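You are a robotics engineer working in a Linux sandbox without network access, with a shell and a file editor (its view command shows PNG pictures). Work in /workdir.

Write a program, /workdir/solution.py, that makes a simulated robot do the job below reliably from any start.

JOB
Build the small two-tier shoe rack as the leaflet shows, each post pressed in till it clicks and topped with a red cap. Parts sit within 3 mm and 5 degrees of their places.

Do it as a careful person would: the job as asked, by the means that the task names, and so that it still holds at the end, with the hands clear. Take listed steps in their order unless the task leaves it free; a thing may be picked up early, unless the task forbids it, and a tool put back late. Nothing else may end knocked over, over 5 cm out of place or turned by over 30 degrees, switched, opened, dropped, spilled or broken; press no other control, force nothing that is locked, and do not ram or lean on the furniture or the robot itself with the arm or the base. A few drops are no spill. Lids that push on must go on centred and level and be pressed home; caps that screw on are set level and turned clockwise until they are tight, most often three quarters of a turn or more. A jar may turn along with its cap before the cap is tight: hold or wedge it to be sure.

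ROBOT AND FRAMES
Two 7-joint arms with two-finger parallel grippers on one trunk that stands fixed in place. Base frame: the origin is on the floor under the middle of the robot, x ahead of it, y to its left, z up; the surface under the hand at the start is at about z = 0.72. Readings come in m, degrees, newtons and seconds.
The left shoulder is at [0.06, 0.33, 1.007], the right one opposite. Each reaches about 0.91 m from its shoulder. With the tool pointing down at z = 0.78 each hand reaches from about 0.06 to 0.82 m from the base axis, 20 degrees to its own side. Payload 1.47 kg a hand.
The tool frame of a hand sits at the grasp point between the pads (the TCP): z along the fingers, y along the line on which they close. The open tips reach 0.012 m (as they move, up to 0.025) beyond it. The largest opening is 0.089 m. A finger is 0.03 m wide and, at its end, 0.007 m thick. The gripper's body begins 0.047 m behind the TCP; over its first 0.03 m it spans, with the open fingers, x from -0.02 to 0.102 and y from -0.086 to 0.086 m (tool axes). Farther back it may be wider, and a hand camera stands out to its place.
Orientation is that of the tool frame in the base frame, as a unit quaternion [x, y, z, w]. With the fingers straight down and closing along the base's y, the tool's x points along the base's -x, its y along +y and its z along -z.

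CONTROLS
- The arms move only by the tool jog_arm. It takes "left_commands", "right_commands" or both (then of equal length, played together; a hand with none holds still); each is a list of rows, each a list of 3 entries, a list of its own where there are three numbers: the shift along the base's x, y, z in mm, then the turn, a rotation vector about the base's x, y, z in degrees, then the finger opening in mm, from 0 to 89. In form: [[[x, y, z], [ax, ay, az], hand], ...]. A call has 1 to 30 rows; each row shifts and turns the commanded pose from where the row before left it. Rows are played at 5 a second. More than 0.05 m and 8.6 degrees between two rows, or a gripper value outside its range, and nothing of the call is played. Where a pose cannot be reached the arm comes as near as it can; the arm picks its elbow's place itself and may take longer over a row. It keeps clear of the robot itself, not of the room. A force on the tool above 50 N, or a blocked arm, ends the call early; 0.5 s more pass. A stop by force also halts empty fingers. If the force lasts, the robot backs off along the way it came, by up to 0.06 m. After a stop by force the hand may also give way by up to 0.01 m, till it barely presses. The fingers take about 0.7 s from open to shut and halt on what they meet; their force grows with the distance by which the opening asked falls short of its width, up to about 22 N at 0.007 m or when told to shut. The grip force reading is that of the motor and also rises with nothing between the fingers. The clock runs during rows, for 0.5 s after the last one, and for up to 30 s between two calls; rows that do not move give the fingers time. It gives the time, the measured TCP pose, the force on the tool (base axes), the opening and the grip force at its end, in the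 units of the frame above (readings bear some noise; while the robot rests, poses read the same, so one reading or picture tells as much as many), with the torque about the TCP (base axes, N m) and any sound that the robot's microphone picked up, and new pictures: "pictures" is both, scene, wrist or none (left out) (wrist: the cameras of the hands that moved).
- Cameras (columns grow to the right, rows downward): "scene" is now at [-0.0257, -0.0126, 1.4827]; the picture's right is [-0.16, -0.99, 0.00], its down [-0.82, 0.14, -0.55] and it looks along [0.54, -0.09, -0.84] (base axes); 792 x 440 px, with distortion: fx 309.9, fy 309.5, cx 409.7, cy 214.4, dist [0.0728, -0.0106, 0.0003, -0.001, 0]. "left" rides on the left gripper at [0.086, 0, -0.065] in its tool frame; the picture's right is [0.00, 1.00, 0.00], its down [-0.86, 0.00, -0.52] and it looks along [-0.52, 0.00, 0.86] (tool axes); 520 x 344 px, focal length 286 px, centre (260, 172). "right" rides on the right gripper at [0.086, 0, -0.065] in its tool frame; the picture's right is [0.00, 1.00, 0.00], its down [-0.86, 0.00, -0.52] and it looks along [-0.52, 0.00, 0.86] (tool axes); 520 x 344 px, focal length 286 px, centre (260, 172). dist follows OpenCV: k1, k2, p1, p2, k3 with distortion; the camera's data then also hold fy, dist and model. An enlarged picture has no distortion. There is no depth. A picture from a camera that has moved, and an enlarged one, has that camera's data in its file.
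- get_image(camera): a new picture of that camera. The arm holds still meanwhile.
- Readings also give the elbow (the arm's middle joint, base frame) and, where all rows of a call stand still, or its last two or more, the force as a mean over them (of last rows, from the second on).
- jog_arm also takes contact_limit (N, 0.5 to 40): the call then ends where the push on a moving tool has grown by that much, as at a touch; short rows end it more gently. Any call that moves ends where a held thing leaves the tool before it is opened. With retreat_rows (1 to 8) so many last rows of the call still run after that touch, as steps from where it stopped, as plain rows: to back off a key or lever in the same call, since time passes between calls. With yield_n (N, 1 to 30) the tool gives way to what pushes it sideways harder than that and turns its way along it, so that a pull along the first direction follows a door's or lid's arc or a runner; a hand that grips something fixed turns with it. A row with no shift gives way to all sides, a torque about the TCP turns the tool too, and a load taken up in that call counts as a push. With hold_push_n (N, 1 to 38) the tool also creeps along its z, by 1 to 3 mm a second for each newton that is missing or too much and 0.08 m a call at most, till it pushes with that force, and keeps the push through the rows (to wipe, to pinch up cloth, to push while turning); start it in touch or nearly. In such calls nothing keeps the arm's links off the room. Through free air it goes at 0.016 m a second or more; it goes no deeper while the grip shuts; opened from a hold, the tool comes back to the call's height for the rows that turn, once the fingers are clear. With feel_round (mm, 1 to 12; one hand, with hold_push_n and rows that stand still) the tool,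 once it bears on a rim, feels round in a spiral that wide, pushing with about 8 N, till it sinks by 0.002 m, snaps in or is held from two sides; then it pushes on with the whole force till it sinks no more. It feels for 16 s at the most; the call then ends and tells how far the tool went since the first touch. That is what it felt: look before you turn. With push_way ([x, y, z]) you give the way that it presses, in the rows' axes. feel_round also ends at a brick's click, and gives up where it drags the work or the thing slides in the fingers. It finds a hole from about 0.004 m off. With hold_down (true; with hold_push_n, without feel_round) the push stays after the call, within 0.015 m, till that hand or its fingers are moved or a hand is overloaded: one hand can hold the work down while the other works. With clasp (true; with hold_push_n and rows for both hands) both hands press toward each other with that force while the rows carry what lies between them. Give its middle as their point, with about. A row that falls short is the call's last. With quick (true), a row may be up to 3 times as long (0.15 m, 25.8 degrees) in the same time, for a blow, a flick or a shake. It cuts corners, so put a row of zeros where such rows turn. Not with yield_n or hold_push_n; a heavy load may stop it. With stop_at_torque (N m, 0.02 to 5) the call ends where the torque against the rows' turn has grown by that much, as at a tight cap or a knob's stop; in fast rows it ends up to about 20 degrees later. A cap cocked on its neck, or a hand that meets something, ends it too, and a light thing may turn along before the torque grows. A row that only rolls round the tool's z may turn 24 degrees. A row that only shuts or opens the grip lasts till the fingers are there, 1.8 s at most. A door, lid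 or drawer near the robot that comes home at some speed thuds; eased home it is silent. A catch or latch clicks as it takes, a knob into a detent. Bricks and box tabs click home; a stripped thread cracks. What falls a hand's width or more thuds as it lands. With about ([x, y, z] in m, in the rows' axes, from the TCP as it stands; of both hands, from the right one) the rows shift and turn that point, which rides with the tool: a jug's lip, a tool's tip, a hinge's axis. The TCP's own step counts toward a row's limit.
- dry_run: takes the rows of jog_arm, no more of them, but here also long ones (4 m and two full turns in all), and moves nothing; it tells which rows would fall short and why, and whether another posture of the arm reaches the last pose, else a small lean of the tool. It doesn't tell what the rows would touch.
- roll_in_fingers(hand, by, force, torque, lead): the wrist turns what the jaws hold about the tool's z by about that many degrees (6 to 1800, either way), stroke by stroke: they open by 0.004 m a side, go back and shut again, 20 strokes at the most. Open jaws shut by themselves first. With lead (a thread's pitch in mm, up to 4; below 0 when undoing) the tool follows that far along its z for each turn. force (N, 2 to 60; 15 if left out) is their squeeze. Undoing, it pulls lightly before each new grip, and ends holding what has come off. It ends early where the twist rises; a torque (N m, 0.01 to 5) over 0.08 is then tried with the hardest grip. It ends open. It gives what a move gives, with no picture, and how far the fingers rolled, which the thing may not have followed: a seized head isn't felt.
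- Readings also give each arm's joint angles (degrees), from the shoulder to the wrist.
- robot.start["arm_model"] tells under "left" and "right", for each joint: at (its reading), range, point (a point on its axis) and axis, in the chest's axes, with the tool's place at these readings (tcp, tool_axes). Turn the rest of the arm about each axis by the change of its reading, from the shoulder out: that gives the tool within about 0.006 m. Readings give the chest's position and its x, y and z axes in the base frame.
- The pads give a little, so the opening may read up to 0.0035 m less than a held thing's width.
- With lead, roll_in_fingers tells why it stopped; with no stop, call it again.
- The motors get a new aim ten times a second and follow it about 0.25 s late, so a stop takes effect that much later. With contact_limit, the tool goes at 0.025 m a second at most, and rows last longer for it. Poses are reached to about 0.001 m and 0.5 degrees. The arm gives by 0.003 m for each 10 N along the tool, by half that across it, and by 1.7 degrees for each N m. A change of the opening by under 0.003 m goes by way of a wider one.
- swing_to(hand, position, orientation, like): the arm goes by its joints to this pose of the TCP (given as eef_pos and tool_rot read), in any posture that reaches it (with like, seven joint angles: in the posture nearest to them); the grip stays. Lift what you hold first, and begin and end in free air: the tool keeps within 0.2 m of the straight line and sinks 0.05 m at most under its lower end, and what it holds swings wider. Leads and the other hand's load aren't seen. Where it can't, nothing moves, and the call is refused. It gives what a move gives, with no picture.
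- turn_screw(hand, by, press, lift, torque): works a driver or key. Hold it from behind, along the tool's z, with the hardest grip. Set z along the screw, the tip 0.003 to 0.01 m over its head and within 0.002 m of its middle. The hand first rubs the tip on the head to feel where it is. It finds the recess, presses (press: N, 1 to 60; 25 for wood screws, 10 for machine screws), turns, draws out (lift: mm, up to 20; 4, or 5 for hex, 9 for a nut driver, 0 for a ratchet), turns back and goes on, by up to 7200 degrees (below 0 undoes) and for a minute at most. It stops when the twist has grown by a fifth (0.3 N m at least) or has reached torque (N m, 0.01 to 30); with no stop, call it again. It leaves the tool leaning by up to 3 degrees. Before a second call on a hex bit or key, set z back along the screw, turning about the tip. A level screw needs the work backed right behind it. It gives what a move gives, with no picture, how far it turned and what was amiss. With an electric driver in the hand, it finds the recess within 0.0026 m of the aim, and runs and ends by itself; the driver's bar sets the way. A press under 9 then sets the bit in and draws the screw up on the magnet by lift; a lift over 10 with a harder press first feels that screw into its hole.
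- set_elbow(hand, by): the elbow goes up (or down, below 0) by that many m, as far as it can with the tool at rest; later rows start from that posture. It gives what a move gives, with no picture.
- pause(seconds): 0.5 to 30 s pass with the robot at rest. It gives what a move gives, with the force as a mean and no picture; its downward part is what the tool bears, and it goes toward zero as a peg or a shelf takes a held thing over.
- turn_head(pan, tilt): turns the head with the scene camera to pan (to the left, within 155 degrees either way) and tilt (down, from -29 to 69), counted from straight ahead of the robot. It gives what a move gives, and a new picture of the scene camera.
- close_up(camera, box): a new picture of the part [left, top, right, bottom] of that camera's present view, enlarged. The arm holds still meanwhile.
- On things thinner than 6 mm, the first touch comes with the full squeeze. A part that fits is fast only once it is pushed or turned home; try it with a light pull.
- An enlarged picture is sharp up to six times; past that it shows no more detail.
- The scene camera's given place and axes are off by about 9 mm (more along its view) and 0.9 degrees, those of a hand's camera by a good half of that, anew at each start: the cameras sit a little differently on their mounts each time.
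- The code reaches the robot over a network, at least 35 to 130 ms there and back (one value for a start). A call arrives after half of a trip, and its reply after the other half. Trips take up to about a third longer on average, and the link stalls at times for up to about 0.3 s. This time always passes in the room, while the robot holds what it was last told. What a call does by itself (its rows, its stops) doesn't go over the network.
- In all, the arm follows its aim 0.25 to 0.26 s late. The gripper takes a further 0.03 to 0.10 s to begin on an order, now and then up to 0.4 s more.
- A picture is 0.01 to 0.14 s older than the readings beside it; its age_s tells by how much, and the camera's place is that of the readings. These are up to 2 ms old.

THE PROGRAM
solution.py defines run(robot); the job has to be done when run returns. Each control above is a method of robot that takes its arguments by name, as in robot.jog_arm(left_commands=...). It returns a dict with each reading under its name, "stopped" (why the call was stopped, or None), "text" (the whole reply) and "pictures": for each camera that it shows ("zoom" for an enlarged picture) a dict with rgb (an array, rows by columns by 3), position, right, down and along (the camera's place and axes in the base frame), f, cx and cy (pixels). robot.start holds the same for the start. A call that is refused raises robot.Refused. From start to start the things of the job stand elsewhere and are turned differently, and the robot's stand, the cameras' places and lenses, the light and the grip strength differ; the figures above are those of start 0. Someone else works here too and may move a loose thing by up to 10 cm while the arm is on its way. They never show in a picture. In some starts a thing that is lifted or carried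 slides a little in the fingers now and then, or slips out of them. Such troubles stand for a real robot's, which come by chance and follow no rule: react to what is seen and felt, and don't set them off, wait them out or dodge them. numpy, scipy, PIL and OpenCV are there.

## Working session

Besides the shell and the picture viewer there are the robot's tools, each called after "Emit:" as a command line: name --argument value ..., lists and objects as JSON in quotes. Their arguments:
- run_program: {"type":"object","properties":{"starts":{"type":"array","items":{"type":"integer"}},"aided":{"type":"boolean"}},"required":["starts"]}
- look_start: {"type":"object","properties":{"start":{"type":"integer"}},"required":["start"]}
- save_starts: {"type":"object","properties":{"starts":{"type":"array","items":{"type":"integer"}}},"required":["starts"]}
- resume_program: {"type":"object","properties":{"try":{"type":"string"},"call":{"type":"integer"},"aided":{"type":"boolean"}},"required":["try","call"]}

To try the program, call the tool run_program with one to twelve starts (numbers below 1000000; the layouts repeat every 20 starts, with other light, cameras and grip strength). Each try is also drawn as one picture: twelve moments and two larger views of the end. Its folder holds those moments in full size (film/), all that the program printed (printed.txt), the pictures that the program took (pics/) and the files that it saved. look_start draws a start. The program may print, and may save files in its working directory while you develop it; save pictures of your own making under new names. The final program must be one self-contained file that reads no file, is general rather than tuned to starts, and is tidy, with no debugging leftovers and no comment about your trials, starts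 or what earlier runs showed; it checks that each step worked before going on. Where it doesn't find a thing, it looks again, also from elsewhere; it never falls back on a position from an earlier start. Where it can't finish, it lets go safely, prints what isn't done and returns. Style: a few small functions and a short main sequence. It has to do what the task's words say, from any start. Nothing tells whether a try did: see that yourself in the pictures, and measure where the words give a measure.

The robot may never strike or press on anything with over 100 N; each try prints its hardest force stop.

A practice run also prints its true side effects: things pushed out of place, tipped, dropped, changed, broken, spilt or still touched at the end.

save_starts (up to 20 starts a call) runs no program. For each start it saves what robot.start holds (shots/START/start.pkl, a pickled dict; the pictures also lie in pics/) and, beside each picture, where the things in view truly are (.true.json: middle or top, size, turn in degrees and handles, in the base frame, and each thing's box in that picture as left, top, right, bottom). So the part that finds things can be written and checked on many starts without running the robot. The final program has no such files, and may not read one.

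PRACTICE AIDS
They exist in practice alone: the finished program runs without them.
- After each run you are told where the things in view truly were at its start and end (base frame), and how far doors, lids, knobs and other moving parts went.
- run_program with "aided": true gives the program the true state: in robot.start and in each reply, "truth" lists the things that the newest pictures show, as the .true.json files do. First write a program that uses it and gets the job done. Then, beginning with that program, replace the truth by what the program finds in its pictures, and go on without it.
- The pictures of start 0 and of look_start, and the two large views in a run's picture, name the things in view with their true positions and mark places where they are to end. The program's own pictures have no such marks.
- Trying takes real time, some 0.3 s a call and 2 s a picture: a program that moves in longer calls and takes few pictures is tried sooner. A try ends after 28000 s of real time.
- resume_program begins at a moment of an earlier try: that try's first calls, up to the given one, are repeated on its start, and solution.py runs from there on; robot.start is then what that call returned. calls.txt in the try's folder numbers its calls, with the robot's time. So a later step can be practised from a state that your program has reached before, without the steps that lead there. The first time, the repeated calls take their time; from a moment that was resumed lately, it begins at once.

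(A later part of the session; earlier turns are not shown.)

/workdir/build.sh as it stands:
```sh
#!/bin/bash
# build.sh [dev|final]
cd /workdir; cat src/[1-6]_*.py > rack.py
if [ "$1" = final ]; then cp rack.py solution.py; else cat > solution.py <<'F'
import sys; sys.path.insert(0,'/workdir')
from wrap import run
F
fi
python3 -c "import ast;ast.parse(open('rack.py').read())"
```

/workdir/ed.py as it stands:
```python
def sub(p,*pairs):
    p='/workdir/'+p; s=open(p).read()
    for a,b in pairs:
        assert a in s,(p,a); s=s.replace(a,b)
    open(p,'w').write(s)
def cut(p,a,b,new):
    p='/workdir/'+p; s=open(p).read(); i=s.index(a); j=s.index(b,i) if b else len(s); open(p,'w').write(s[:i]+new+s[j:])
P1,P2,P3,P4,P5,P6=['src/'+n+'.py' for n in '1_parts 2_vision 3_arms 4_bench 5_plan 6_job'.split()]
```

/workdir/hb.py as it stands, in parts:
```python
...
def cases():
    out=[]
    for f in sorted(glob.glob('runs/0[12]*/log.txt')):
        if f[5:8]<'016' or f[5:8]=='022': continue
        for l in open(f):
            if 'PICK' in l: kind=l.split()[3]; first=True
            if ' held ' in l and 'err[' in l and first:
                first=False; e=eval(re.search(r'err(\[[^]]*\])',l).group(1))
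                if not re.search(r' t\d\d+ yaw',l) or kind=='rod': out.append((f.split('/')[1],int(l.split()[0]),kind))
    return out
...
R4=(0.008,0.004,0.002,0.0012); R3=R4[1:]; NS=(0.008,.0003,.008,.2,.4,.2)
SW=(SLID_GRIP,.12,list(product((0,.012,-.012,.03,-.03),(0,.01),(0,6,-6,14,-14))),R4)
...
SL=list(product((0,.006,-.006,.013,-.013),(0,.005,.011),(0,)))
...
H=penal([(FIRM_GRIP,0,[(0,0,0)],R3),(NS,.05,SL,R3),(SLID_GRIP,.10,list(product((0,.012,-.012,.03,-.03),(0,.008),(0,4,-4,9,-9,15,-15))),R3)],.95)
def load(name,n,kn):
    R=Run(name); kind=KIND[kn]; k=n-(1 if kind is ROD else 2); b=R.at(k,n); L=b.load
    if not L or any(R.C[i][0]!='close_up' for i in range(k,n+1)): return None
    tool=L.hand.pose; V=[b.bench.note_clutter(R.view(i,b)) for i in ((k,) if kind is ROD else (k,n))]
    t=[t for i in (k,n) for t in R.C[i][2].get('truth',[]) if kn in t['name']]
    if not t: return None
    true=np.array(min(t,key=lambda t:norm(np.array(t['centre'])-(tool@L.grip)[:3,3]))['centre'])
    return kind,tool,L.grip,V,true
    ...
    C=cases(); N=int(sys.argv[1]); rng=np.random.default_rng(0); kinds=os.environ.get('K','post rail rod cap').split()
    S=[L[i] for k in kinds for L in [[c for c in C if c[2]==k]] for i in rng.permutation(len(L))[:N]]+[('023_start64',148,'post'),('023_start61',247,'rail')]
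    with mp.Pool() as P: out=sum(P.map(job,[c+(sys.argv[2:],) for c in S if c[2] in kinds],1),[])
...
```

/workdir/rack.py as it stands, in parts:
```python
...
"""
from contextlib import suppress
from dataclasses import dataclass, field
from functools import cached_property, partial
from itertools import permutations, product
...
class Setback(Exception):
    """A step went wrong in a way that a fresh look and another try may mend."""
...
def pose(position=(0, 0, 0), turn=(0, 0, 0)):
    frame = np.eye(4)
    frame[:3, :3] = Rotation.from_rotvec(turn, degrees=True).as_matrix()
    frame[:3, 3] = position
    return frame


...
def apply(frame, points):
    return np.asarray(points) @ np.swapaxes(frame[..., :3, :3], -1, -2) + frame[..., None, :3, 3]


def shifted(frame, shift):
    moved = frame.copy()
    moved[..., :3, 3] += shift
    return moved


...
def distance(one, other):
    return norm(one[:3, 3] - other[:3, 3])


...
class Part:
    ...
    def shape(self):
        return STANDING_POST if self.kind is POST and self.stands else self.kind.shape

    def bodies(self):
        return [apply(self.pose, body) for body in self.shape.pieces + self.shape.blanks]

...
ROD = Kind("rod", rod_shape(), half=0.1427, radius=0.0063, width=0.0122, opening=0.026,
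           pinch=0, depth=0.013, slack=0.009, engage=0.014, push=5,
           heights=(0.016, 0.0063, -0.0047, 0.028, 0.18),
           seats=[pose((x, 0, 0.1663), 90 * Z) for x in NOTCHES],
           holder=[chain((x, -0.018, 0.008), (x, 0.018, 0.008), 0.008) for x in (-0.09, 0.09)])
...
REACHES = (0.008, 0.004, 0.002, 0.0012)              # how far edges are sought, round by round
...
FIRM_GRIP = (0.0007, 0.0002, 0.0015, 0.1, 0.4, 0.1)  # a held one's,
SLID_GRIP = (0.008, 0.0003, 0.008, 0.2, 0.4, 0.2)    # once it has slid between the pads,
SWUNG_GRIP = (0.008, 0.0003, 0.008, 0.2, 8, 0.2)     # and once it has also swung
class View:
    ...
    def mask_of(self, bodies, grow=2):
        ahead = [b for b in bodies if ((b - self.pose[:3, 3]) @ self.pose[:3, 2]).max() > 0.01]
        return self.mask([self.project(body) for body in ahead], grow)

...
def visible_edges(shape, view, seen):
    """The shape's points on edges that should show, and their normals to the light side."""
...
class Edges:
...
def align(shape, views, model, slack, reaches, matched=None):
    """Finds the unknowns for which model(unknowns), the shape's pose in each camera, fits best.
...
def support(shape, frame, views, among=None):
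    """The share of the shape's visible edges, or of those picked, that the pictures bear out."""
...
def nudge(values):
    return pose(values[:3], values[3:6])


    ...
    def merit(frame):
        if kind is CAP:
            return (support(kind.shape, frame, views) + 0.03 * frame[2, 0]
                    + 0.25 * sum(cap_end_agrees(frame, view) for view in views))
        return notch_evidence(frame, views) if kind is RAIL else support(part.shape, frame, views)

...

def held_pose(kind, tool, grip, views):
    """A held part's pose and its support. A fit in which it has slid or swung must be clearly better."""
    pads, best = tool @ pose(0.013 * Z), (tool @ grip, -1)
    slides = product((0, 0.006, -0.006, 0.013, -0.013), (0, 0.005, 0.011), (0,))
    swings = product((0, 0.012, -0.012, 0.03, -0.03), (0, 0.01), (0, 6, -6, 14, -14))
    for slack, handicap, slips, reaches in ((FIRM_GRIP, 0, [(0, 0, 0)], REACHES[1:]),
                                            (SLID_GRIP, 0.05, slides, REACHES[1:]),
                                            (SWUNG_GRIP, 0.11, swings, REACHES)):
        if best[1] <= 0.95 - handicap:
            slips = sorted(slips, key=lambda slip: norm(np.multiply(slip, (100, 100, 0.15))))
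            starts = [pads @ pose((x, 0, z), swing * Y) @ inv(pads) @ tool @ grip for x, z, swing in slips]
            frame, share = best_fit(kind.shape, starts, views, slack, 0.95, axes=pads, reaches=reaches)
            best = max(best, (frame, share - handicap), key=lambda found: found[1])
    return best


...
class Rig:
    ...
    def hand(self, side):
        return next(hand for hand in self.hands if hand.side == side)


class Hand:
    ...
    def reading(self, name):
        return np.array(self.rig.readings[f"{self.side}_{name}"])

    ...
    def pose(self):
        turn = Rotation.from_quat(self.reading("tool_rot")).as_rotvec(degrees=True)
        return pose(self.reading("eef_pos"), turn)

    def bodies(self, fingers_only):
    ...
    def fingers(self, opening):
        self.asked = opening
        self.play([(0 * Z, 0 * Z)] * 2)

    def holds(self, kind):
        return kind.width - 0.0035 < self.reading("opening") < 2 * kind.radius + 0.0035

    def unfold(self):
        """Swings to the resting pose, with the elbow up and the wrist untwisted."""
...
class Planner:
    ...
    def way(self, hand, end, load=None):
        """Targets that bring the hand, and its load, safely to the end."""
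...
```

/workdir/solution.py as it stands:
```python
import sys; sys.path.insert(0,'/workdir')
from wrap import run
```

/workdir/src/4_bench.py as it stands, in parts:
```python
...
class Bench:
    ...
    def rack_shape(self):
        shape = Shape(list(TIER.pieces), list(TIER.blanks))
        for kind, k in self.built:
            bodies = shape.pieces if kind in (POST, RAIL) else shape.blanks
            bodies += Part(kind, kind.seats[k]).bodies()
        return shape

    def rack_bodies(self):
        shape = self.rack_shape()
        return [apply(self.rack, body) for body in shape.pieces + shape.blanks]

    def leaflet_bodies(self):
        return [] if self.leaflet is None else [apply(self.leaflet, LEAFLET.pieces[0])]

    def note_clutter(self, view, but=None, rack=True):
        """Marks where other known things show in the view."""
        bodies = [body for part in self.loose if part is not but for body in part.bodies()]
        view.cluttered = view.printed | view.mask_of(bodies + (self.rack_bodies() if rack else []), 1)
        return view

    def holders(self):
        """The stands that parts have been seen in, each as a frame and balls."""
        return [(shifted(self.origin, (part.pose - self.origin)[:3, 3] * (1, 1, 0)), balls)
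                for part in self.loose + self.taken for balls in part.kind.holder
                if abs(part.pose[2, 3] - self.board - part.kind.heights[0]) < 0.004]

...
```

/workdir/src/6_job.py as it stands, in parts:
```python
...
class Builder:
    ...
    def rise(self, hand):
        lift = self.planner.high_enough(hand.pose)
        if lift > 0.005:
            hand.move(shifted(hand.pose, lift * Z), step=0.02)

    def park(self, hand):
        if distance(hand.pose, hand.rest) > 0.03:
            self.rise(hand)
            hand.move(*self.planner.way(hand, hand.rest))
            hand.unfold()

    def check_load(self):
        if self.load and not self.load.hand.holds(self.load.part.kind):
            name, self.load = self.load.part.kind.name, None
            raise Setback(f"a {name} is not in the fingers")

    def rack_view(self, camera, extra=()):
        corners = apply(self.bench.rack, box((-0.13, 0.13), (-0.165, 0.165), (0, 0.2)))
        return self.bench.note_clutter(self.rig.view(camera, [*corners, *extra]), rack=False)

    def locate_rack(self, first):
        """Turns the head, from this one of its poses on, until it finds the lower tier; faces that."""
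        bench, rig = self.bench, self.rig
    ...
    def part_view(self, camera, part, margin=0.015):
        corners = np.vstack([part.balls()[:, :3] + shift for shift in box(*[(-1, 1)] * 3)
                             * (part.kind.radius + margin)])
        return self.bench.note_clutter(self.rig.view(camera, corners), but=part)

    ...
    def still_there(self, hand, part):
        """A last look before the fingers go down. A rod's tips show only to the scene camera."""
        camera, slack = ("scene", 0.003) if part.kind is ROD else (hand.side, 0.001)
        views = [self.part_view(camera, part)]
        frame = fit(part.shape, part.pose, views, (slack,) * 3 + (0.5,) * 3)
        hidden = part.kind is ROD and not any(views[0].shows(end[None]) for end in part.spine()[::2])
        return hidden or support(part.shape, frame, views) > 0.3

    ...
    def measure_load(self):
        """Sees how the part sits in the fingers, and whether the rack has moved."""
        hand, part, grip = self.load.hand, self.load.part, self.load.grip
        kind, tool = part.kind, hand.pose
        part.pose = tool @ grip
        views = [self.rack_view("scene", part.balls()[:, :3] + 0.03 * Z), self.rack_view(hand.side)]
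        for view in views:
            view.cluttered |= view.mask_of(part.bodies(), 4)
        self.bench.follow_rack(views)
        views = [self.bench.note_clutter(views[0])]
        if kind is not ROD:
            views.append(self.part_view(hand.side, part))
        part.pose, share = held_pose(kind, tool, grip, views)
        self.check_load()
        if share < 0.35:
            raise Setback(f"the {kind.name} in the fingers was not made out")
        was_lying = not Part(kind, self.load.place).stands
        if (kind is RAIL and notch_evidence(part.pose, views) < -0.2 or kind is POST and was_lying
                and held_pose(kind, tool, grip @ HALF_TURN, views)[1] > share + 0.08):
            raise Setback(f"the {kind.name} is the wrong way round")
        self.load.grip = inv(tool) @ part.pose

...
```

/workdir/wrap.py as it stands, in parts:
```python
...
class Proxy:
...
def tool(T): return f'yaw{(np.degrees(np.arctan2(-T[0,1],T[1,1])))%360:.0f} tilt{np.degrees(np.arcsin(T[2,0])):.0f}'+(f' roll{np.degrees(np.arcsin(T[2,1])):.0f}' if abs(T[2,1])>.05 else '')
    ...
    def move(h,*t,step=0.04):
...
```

View /workdir/m.jpg

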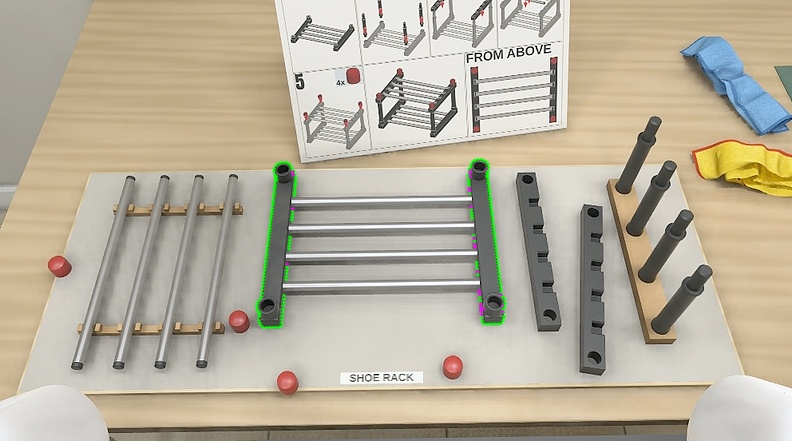

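```bash
cd /workdir && python3 - <<'F'
s=open('hb.py').read()
s=s.replace('''def load(name,n,kn):''','''def lenient(shape,frame,views,reaches=(0.003,0.0012),sl=0.0003):
    return np.mean([support(shape,fit(shape,frame,[v],(sl,)*3+(0.02,)*3,reaches=reaches),[v]) for v in views])
def sideways(shape,frame,views,r=0.002):
    out=[]
    for v in views:
        out.append(support(shape,fit(shape,frame,[v],(0.002,1e-5,1e-5,1e-3,1e-3,1e-3),axes=v.pose,reaches=(r+.001,.0012)),[v]))
    return np.mean(out)
def gen(merit,pens=(0,.05,.11),enough=.95,up=0):
    def f(kind,tool,grip,views):
        pads=tool@pose(0.013*Z); best=tool@grip,-1
        for slack,pen,slides,reaches in zip((FIRM_GRIP,NS,SWUNG_GRIP),pens,([(0,0,0)],SL,SW[2]),(R3,R3,R4)):
            for x,z,w in sorted(slides,key=lambda s:norm(np.multiply(s,(100,100,0.15)))):
                if best[1]>enough-pen: break
                T=fit(kind.shape,pads@pose((x,0,z),w*Y)@inv(pads)@tool@grip,views,slack,pads,reaches)
                m=merit(kind.shape,T,views)-pen-up*max(0,T[2,3]-(tool@grip)[2,3]-.002)
                if m>best[1]: best=T,m
        return best
    return f
L1=gen(lenient); L2=gen(sideways); L3=gen(sideways,up=30); L4=gen(support,up=30); L5=gen(lenient,up=30)
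def load(name,n,kn):''')
s=s.replace('''    t=[t for i in (k,n)''','''    if os.environ.get('STEEL'):
        be=b.bench; S=be.rack_shape()
        for v in V: v.cluttered=v.mask_of([x for p in be.loose if p.kind is not ROD for x in p.bodies()]+[apply(be.rack,x) for x in S.pieces],1) if kind is not ROD else v.cluttered
    if name[:3]=='024': return kind,tool,L.grip,V,(tool@L.grip)[:3,3]
    if os.environ.get('CAM'):
        rng=np.random.default_rng(n+5)
        for v in V: v.pose=v.pose@pose(rng.normal(0,1,3)*(.0011,.0005,.0005))
    t=[t for i in (k,n)''')
s=s.replace("[('023_start64',148,'post'),","[('024_start70',122,'post'),('024_start85',127,'post'),('023_start64',148,'post'),").replace("if f[5:8]<'016' or f[5:8]=='022'","if f[5:8]<'016' or f[5:8] in('022','024')")
open('hb.py','w').write(s)
F
time CAM=1 K=post SHOW=none python3 hb.py 50 L1 L2 L4 held_pose;  time STEEL=1 CAM=1 K=post SHOW=none python3 hb.py 50 L1 L2 L3 L4 held_pose
```

```text
post L1 none: xy0.9 bad 5/53 0.3s | down: xy1.0 bad 9/53 0.4s | side: xy1.4 bad 13/53 0.5s | swing: xy1.6 bad 16/53 0.8s
post L2 none: xy0.9 bad 4/53 0.3s | down: xy1.0 bad 8/53 0.5s | side: xy1.1 bad 10/53 0.5s | swing: xy1.6 bad 18/53 0.9s
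post L4 none: xy1.1 bad 11/53 0.4s | down: xy1.5 bad 19/53 0.4s | side: xy1.6 bad 14/53 0.4s | swing: xy1.6 bad 18/53 0.6s
post held_pose none: xy1.2 bad 13/53 0.3s | down: xy1.5 bad 19/53 0.4s | side: xy1.6 bad 16/53 0.4s | swing: xy1.7 bad 19/53 0.6s
[('post', 'none', '6_15', 57, 2.8, 2.1, 0.5), ('post', 'none', '3_68', 167, 1.6, 0.1, 4.8), ('post', 'none', '3_60', 128, 2.8, 7.2, 0.3), ('post', 'none', '6_7', 158, 2.8, 0.3, 1.6), ('post', 'none', '6_13', 134, 2.5, 1.7, 1.6), ('post', 'none', '6_17', 159, 3.5, 8.1, 0.3), ('post', 'none', '6_13', 58, 0.7, 3.7, 0.4), ('post', 'none', '3_64', 148, 5.5, 1.0, 3.1), ('post', 'none', '6_15', 155, 2.9, 2.0, 0.2), ('post', 'none', '3_65', 160, 2.7, 4.1, 0.4), ('post', 'none', '4_70', 122, 7.4, 5.5, 0.2), ('post', 'none', '4_85', 127, 2.0, 7.7, 7.5), ('post', 'none', '3_64', 148, 5.5, 1.0, 3.1)]
post L1 none: xy0.9 bad 2/53 0.4s | down: xy1.1 bad 10/53 0.6s | side: xy1.3 bad 11/53 0.6s | swing: xy1.6 bad 15/53 1.1s
post L2 none: xy0.9 bad 2/53 0.4s | down: xy1.0 bad 4/53 0.6s | side: xy1.3 bad 9/53 0.8s | swing: xy1.5 bad 15/53 1.1s
post L3 none: xy0.9 bad 2/53 0.4s | down: xy1.0 bad 4/53 0.6s | side: xy1.3 bad 8/53 0.8s | swing: xy1.5 bad 15/53 1.1s
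post L4 none: xy1.2 bad 9/53 0.5s | down: xy1.4 bad 13/53 0.5s | side: xy1.6 bad 16/53 0.5s | swing: xy1.8 bad 19/53 0.7s
post held_pose none: xy1.2 bad 10/53 0.5s | down: xy1.4 bad 13/53 0.5s | side: xy1.6 bad 16/53 0.5s | swing: xy1.8 bad 19/53 0.7s
[('post', 'none', '3_68', 167, 1.6, 0.1, 4.8), ('post', 'none', '3_60', 128, 2.8, 2.6, 0.3), ('post', 'none', '3_64', 59, 1.8, 5.8, 0.9), ('post', 'none', '6_17', 159, 2.5, 0.3, 0.7), ('post', 'none', '6_13', 58, 0.7, 3.8, 0.4), ('post', 'none', '3_64', 148, 5.5, 1.4, 3.3), ('post', 'none', '6_15', 155, 3.0, 2.1, 0.4), ('post', 'none', '3_65', 160, 3.2, 4.6, 0.6), ('post', 'none', '4_70', 122, 5.6, 1.9, 3.4), ('post', 'none', '3_64', 148, 5.5, 1.4, 3.3)]
real	3m39.064s
user	6m56.983s
sys	0m0.444s

real	6m0.078s
user	11m42.010s
sys	0m0.385s
```

```bash
cd /workdir && python3 - <<'F'
s=open('hb.py').read()
s=s.replace('''def load(name,n,kn):''','''def nuis(sig=.001,pool=False,pens=(0,.05,.11),enough=.95,cam=False):
    def f(kind,tool,grip,views):
        pads=tool@pose(0.013*Z); best=tool@grip,-1; shape=kind.shape; cams=[inv(v.pose)@pads for v in views]
        for slack,pen,slides,reaches in zip((FIRM_GRIP,NS,SWUNG_GRIP),pens,([(0,0,0)],SL,SW[2]),(R3,R3,R4)):
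            for x,z,w in sorted(slides,key=lambda s:norm(np.multiply(s,(100,100,0.15)))):
                if best[1]>enough-pen: break
                held=pose((x,0,z),w*Y)@pose(-.013*Z)@grip
                def model(values):
                    m=nudge(values)@held
                    return [shifted(c@m,a*X) if cam else c@shifted(m,a*Y) for c,a in zip(cams,values[6:])]
                val=align(shape,views,model,np.append(slack,[sig if len(views)>1 else 1e-5]*len(views)),reaches)
                S=[support(shape,v.pose@seen,[v]) for v,seen in zip(views,model(val))]
                n=[min(len(visible_edges(shape,v,seen)[0]),pool or 12)+.01 for v,seen in zip(views,model(val))]
                m=np.average(S,weights=n)-pen
                if m>best[1]: best=pads@nudge(val)@held,m
        return best
    return f
N1=nuis(); N2=nuis(pool=1000); N3=nuis(cam=True)
def load(name,n,kn):''')
open('hb.py','w').write(s)
F
time STEEL=1 CAM=1 K=post SHOW=none python3 hb.py 50 N3 N2 N1
```

```text
post N3 none: xy0.5 bad 2/53 0.2s | down: xy0.6 bad 2/53 0.3s | side: xy0.7 bad 5/53 0.3s | swing: xy0.8 bad 12/53 0.8s
post N2 none: xy0.7 bad 2/53 0.2s | down: xy0.7 bad 4/53 0.4s | side: xy0.9 bad 7/53 0.4s | swing: xy1.2 bad 18/53 0.7s
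post N1 none: xy0.7 bad 2/53 0.2s | down: xy0.7 bad 3/53 0.4s | side: xy0.9 bad 6/53 0.4s | swing: xy1.0 bad 13/53 0.8s
[('post', 'none', '3_68', 167, 1.2, 1.7, 4.3), ('post', 'none', '6_13', 58, 1.1, 3.6, 0.2)]
real	2m26.021s
user	4m43.283s
sys	0m0.486s
```

```bash
cd /workdir && time STEEL=1 K="post rail cap" python3 hb.py 30 N3 N1 held_pose; time CAM=1 STEEL=1 K="rail cap" python3 hb.py 20 N3 N1 held_pose
```

```text
post N3 none: xy0.6 bad 1/33 0.2s | down: xy0.6 bad 2/33 0.4s | side: xy0.7 bad 4/33 0.5s | swing: xy1.0 bad 11/33 0.8s
post N1 none: xy0.6 bad 1/33 0.2s | down: xy0.7 bad 3/33 0.4s | side: xy0.7 bad 4/33 0.5s | swing: xy1.1 bad 12/33 0.8s
post held_pose none: xy0.7 bad 2/33 0.3s | down: xy0.8 bad 4/33 0.4s | side: xy0.8 bad 4/33 0.5s | swing: xy1.0 bad 8/33 0.7s
rail N3 none: xy0.9 bad 5/30 0.1s | down: xy0.8 bad 5/30 0.1s | side: xy1.5 bad 9/30 0.3s | swing: xy1.7 bad 8/30 0.9s
rail N1 none: xy0.9 bad 5/30 0.1s | down: xy0.8 bad 5/30 0.1s | side: xy1.5 bad 9/30 0.3s | swing: xy1.6 bad 8/30 0.8s
rail held_pose none: xy1.0 bad 2/30 0.2s | down: xy1.0 bad 1/30 0.2s | side: xy1.1 bad 3/30 0.5s | swing: xy0.8 bad 5/30 0.8s
cap N3 none: xy0.6 bad 0/30 0.1s | down: xy0.6 bad 1/30 0.2s | side: xy0.6 bad 3/30 0.3s
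cap N1 none: xy0.6 bad 1/30 0.1s | down: xy0.6 bad 1/30 0.2s | side: xy0.6 bad 3/30 0.3s
cap held_pose none: xy0.6 bad 0/30 0.0s | down: xy0.6 bad 0/30 0.1s | side: xy0.6 bad 0/30 0.1s
rail N3 none: xy1.0 bad 2/20 0.1s | down: xy1.0 bad 3/20 0.1s | side: xy1.5 bad 2/20 0.2s | swing: xy1.3 bad 6/20 0.7s
rail N1 none: xy1.0 bad 2/20 0.1s | down: xy0.9 bad 3/20 0.1s | side: xy1.4 bad 2/20 0.2s | swing: xy1.3 bad 6/20 0.8s
rail held_pose none: xy1.1 bad 3/20 0.4s | down: xy1.2 bad 1/20 0.4s | side: xy1.8 bad 4/20 0.6s | swing: xy1.6 bad 8/20 1.0s
cap N3 none: xy0.7 bad 0/20 0.3s | down: xy0.8 bad 3/20 0.4s | side: xy0.8 bad 5/20 0.4s
cap N1 none: xy0.7 bad 0/20 0.3s | down: xy0.8 bad 3/20 0.4s | side: xy0.8 bad 5/20 0.4s
cap held_pose none: xy0.7 bad 0/20 0.1s | down: xy0.8 bad 1/20 0.2s | side: xy0.7 bad 1/20 0.1s
real	3m14.554s
user	6m21.893s
sys	0m0.774s

real	1m24.143s
user	2m34.760s
sys	0m0.455s
```

```bash
cd /workdir && sed -i 's/^N1=nuis(); /N4=nuis(cam=True,pool=1000); N5=nuis(cam=True,pool=60,enough=.98,pens=(0,.03,.07)); N6=nuis(cam=True,pool=1000,enough=.98,pens=(0,.03,.08)); N1=nuis(); /' hb.py; time STEEL=1 K="post rail cap" SHOW=none python3 hb.py 30 N4 N5 N6
```

```text
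post N4 none: xy0.6 bad 1/33 0.2s | down: xy0.5 bad 2/33 0.4s | side: xy0.8 bad 5/33 0.4s | swing: xy1.0 bad 12/33 0.7s
post N5 none: xy0.7 bad 2/33 0.7s | down: xy0.6 bad 3/33 0.8s | side: xy0.8 bad 6/33 0.8s | swing: xy0.8 bad 9/33 1.0s
post N6 none: xy0.7 bad 2/33 0.6s | down: xy0.6 bad 3/33 0.7s | side: xy0.8 bad 6/33 0.7s | swing: xy1.0 bad 12/33 1.0s
rail N4 none: xy0.9 bad 5/30 0.1s | down: xy0.8 bad 6/30 0.1s | side: xy1.5 bad 9/30 0.4s | swing: xy1.6 bad 9/30 0.8s
rail N5 none: xy0.9 bad 5/30 0.4s | down: xy0.8 bad 5/30 0.4s | side: xy1.3 bad 7/30 0.9s | swing: xy1.4 bad 5/30 1.2s
rail N6 none: xy0.9 bad 5/30 0.4s | down: xy0.8 bad 6/30 0.5s | side: xy1.3 bad 7/30 0.7s | swing: xy1.5 bad 5/30 1.2s
cap N4 none: xy0.6 bad 0/30 0.0s | down: xy0.6 bad 0/30 0.0s | side: xy0.6 bad 0/30 0.1s
cap N5 none: xy0.6 bad 0/30 0.1s | down: xy0.6 bad 0/30 0.2s | side: xy0.6 bad 1/30 0.2s
cap N6 none: xy0.6 bad 0/30 0.1s | down: xy0.6 bad 0/30 0.2s | side: xy0.6 bad 0/30 0.2s
[('post', 'none', '3_68', 167, 0.7, 1.0, 4.3), ('rail', 'none', '8_20', 221, 3.4, 2.6, 0.1), ('rail', 'none', '6_13', 271, 3.1, 2.3, 0.3), ('rail', 'none', '8_25', 196, 0.9, 4.1, 1.4), ('rail', 'none', '3_61', 247, 3.3, 3.4, 0.4), ('post', 'none', '4_85', 127, 3.2, 1.7, 1.9), ('rail', 'none', '3_61', 247, 3.3, 3.4, 0.4)]
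real	4m34.504s
user	8m59.183s
sys	0m0.621s
```

```bash
cd /workdir && python3 - <<'F'
s=open('hb.py').read()
s=s.replace("enough=.95,cam=False):","enough=.95,cam=False,ssig=None):").replace("[sig if len(views)>1 else 1e-5]*len(views)","[ssig or sig,sig] if len(views)>1 else [1e-5]").replace("N4=nuis(","N7=nuis(cam=True,pool=1000,ssig=1e-5); N8=nuis(cam=True,pool=1000,ssig=.0002); N4=nuis(")
open('hb.py','w').write(s)
F
time STEEL=1 K="post rail" SHOW=none python3 hb.py 30 N8 N7;  time CAM=1 STEEL=1 K="post rail" python3 hb.py 30 N8 N7 N4
```

```text
post N8 none: xy0.7 bad 1/33 0.2s | down: xy0.7 bad 2/33 0.4s | side: xy0.8 bad 4/33 0.3s | swing: xy1.0 bad 11/33 0.7s
post N7 none: xy0.8 bad 1/33 0.3s | down: xy0.8 bad 1/33 0.4s | side: xy0.9 bad 4/33 0.3s | swing: xy1.0 bad 11/33 0.7s
rail N8 none: xy0.9 bad 2/30 0.1s | down: xy0.9 bad 3/30 0.1s | side: xy1.4 bad 5/30 0.4s | swing: xy1.3 bad 7/30 0.7s
rail N7 none: xy0.9 bad 1/30 0.1s | down: xy1.0 bad 3/30 0.1s | side: xy1.2 bad 5/30 0.3s | swing: xy1.1 bad 6/30 0.7s
[('post', 'none', '3_68', 167, 0.8, 1.0, 4.3), ('rail', 'none', '8_25', 196, 1.0, 4.2, 1.3)]
post N8 none: xy0.8 bad 2/33 0.3s | down: xy1.0 bad 3/33 0.5s | side: xy1.1 bad 7/33 0.5s | swing: xy1.5 bad 12/33 0.7s
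post N7 none: xy1.0 bad 4/33 0.4s | down: xy1.2 bad 6/33 0.5s | side: xy1.2 bad 7/33 0.5s | swing: xy1.7 bad 13/33 0.8s
post N4 none: xy0.5 bad 1/33 0.2s | down: xy0.6 bad 2/33 0.4s | side: xy0.8 bad 5/33 0.4s | swing: xy1.1 bad 12/33 0.7s
rail N8 none: xy0.9 bad 4/30 0.1s | down: xy1.1 bad 5/30 0.2s | side: xy1.3 bad 6/30 0.5s | swing: xy1.3 bad 9/30 0.8s
rail N7 none: xy1.0 bad 6/30 0.2s | down: xy1.0 bad 5/30 0.2s | side: xy1.3 bad 6/30 0.5s | swing: xy1.4 bad 11/30 0.8s
rail N4 none: xy0.9 bad 3/30 0.2s | down: xy1.1 bad 5/30 0.2s | side: xy1.5 bad 7/30 0.5s | swing: xy1.3 bad 6/30 0.8s
real	1m45.925s
user	3m26.691s
sys	0m0.445s

real	3m2.090s
user	5m54.514s
sys	0m0.474s
```

```bash
cd /workdir && grep -n "rack_bodies\|\.holds(" src/*.py wrap.py | cut -c1-120; python3 - <<'F'
from ed import *
sub(P1,('from contextlib import suppress\n','from contextlib import suppress\nfrom copy import copy\n'))
cut(P2,'def held_pose(',None,'''def fit_held(shape, start, views, slack, pads, reaches):
    """Like fit, but each view may also be a little off to one side. Gives the support too."""
    def placed(values):
        return pads @ nudge(values) @ inv(pads) @ start

    def model(values):
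        frame = placed(values)
        return [shifted(inv(view.pose) @ frame, aside * X) for view, aside in zip(views, values[6:])]

    values = align(shape, views, model, np.append(slack, (0.0002, 0.001)[:len(views)]), reaches)
    mended = [copy(view) for view in views]
    for view, aside in zip(mended, values[6:]):
        view.pose = view.pose @ pose(-aside * X)
    return placed(values), support(shape, placed(values), mended)


def held_pose(kind, tool, grip, views):
    """A held part's pose and its support. A fit in which it has moved must be clearly better."""
    pads, best, most = tool @ pose(0.013 * Z), tool @ grip, -1
    slides = product((0, 0.006, -0.006, 0.013, -0.013), (0, 0.005, 0.011), (0,))
    swings = product((0, 0.012, -0.012, 0.03, -0.03), (0, 0.01), (0, 6, -6, 14, -14))
    for slack, handicap, slips, reaches in ((FIRM_GRIP, 0, [(0, 0, 0)], REACHES[1:]),
                                            (SLID_GRIP, 0.05, slides, REACHES[1:]),
                                            (SWUNG_GRIP, 0.11, swings, REACHES)):
        for x, z, swing in sorted(slips, key=lambda slip: norm(np.multiply(slip, (100, 100, 0.15)))):
            if most > 0.95 - handicap:
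                break
            start = pads @ pose((x, 0, z), swing * Y) @ inv(pads) @ tool @ grip
            frame, share = fit_held(kind.shape, start, views, slack, pads, reaches)
            if share - handicap > most:
                best, most = frame, share - handicap
    return best, most
''')
cut(P4,'    def rack_bodies(self):','    def leaflet_bodies','')
cut(P4,'    def note_clutter(','    def holders(','''    def note_clutter(self, view, but=None, rack=True, steel=True):
        """Marks where other known things show in the view, with or without the bright steel rods."""
        things = [(part.shape, part.pose) for part in self.loose if part is not but]
        things += [(self.rack_shape(), self.rack)] * rack
        bodies = [apply(frame, body) for shape, frame in things
                  for body in shape.pieces + shape.blanks * steel]
        view.cluttered = view.printed | view.mask_of(bodies, 1)
        return view

''')
sub(P6,('''        views = [self.bench.note_clutter(views[0])]
        if kind is not ROD:
            views.append(self.part_view(hand.side, part))
''','''        views = views[:1] + ([] if kind is ROD else [self.part_view(hand.side, part)])
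        for view in views:
            self.bench.note_clutter(view, steel=kind is ROD)
'''),
('        if share < 0.35:\n','        if share < 0.35 or not hand.holds(kind):\n'),
('support(part.shape, frame, views) > 0.3','support(part.shape, frame, views) > 0.5'))
cut(P6,'    def park(self, hand):','    def rack_view(','''    def park(self, hand):
        for _ in range(2):
            if distance(hand.pose, hand.rest) > 0.03:
                self.rise(hand)
                if hand.move(*self.planner.way(hand, hand.rest)):
                    break
        else:
            return
        hand.unfold()

    def check_load(self):
        if self.load and (self.load.hand.asked or self.load.hand.reading("opening") < 0.003):
            hand, kind, self.load = self.load.hand, self.load.part.kind, None
            hand.fingers(kind.opening)
            raise Setback(f"a {kind.name} is not in the fingers")

''')
F
grep -n "unfold" src/*.py; grep -h "short" runs/024*/log.txt | awk '{print}' | python3 -c "
import sys,re
for l in sys.stdin:
    v=eval(re.search(r'(\[[^]]*\])',l).group(1)); a=float(l.split(']')[1].split()[0])
    if max(map(abs,v))>9 or a>3: print(l.strip()[:120])"
```

```text
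src/4_bench.py:43:    def rack_bodies(self):
src/4_bench.py:53:        view.cluttered = view.printed | view.mask_of(bodies + (self.rack_bodies() if rack else []), 1)
src/6_job.py:52:        if self.load and not self.load.hand.holds(self.load.part.kind):
src/6_job.py:187:        if not hand.holds(kind):
src/3_arms.py:200:    def unfold(self):
src/6_job.py:53:        hand.unfold()
src/6_job.py:86:            hand.unfold()
516  733     short right [-3.0, 0.1, -10.1] 0.4 J[33,-9,-2,126,11,84,27]
190  282     short right [160.2, 429.3, -79.0] 59.5 J[25,-18,-3,134,-1,63,23]
229  356     short right [-8.9, -80.6, 1.3] 0.3 J[31,3,-10,112,0,64,20]
230  359     short right [0.6, -9.4, -0.6] 0.3 J[-5,-34,-40,126,-22,82,24]
474  717     short right [84.7, 810.9, -77.9] 179.9 J[76,24,-18,86,8,71,-62]
```

```bash
cd /workdir && python3 - <<'F'
from ed import *
cut(P6,'    def park(self, hand):','    def check_load(','''    def park(self, hand):
        for _ in range(2):
            if distance(hand.pose, hand.rest) > 0.03:
                self.rise(hand)
                hand.move(*self.planner.way(hand, hand.rest))
                if distance(hand.pose, hand.rest) < 0.2:  # a swing by the joints needs room
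                    hand.unfold()

''')
F
./build.sh dev; STEEL=1 python3 hb.py 8 held_pose; python3 -m pyflakes rack.py 2>&1 | head; awk 'length>105' rack.py | wc -l
```

```text
post held_pose none: xy0.5 bad 0/11 0.2s | down: xy0.6 bad 0/11 0.4s | side: xy0.6 bad 2/11 0.4s | swing: xy0.6 bad 4/11 0.8s
rail held_pose none: xy1.1 bad 1/9 0.1s | down: xy1.0 bad 2/9 0.2s | side: xy1.5 bad 2/9 0.6s | swing: xy1.1 bad 3/9 0.7s
rod held_pose none: xy0.5 bad 0/8 0.0s | down: xy0.9 bad 1/8 0.1s | side: xy0.7 bad 0/8 0.0s | swing: xy0.5 bad 0/8 0.2s
cap held_pose none: xy0.5 bad 0/8 0.0s | down: xy0.6 bad 0/8 0.1s | side: xy0.6 bad 0/8 0.1s
python3.13: No module named pyflakes
2
```

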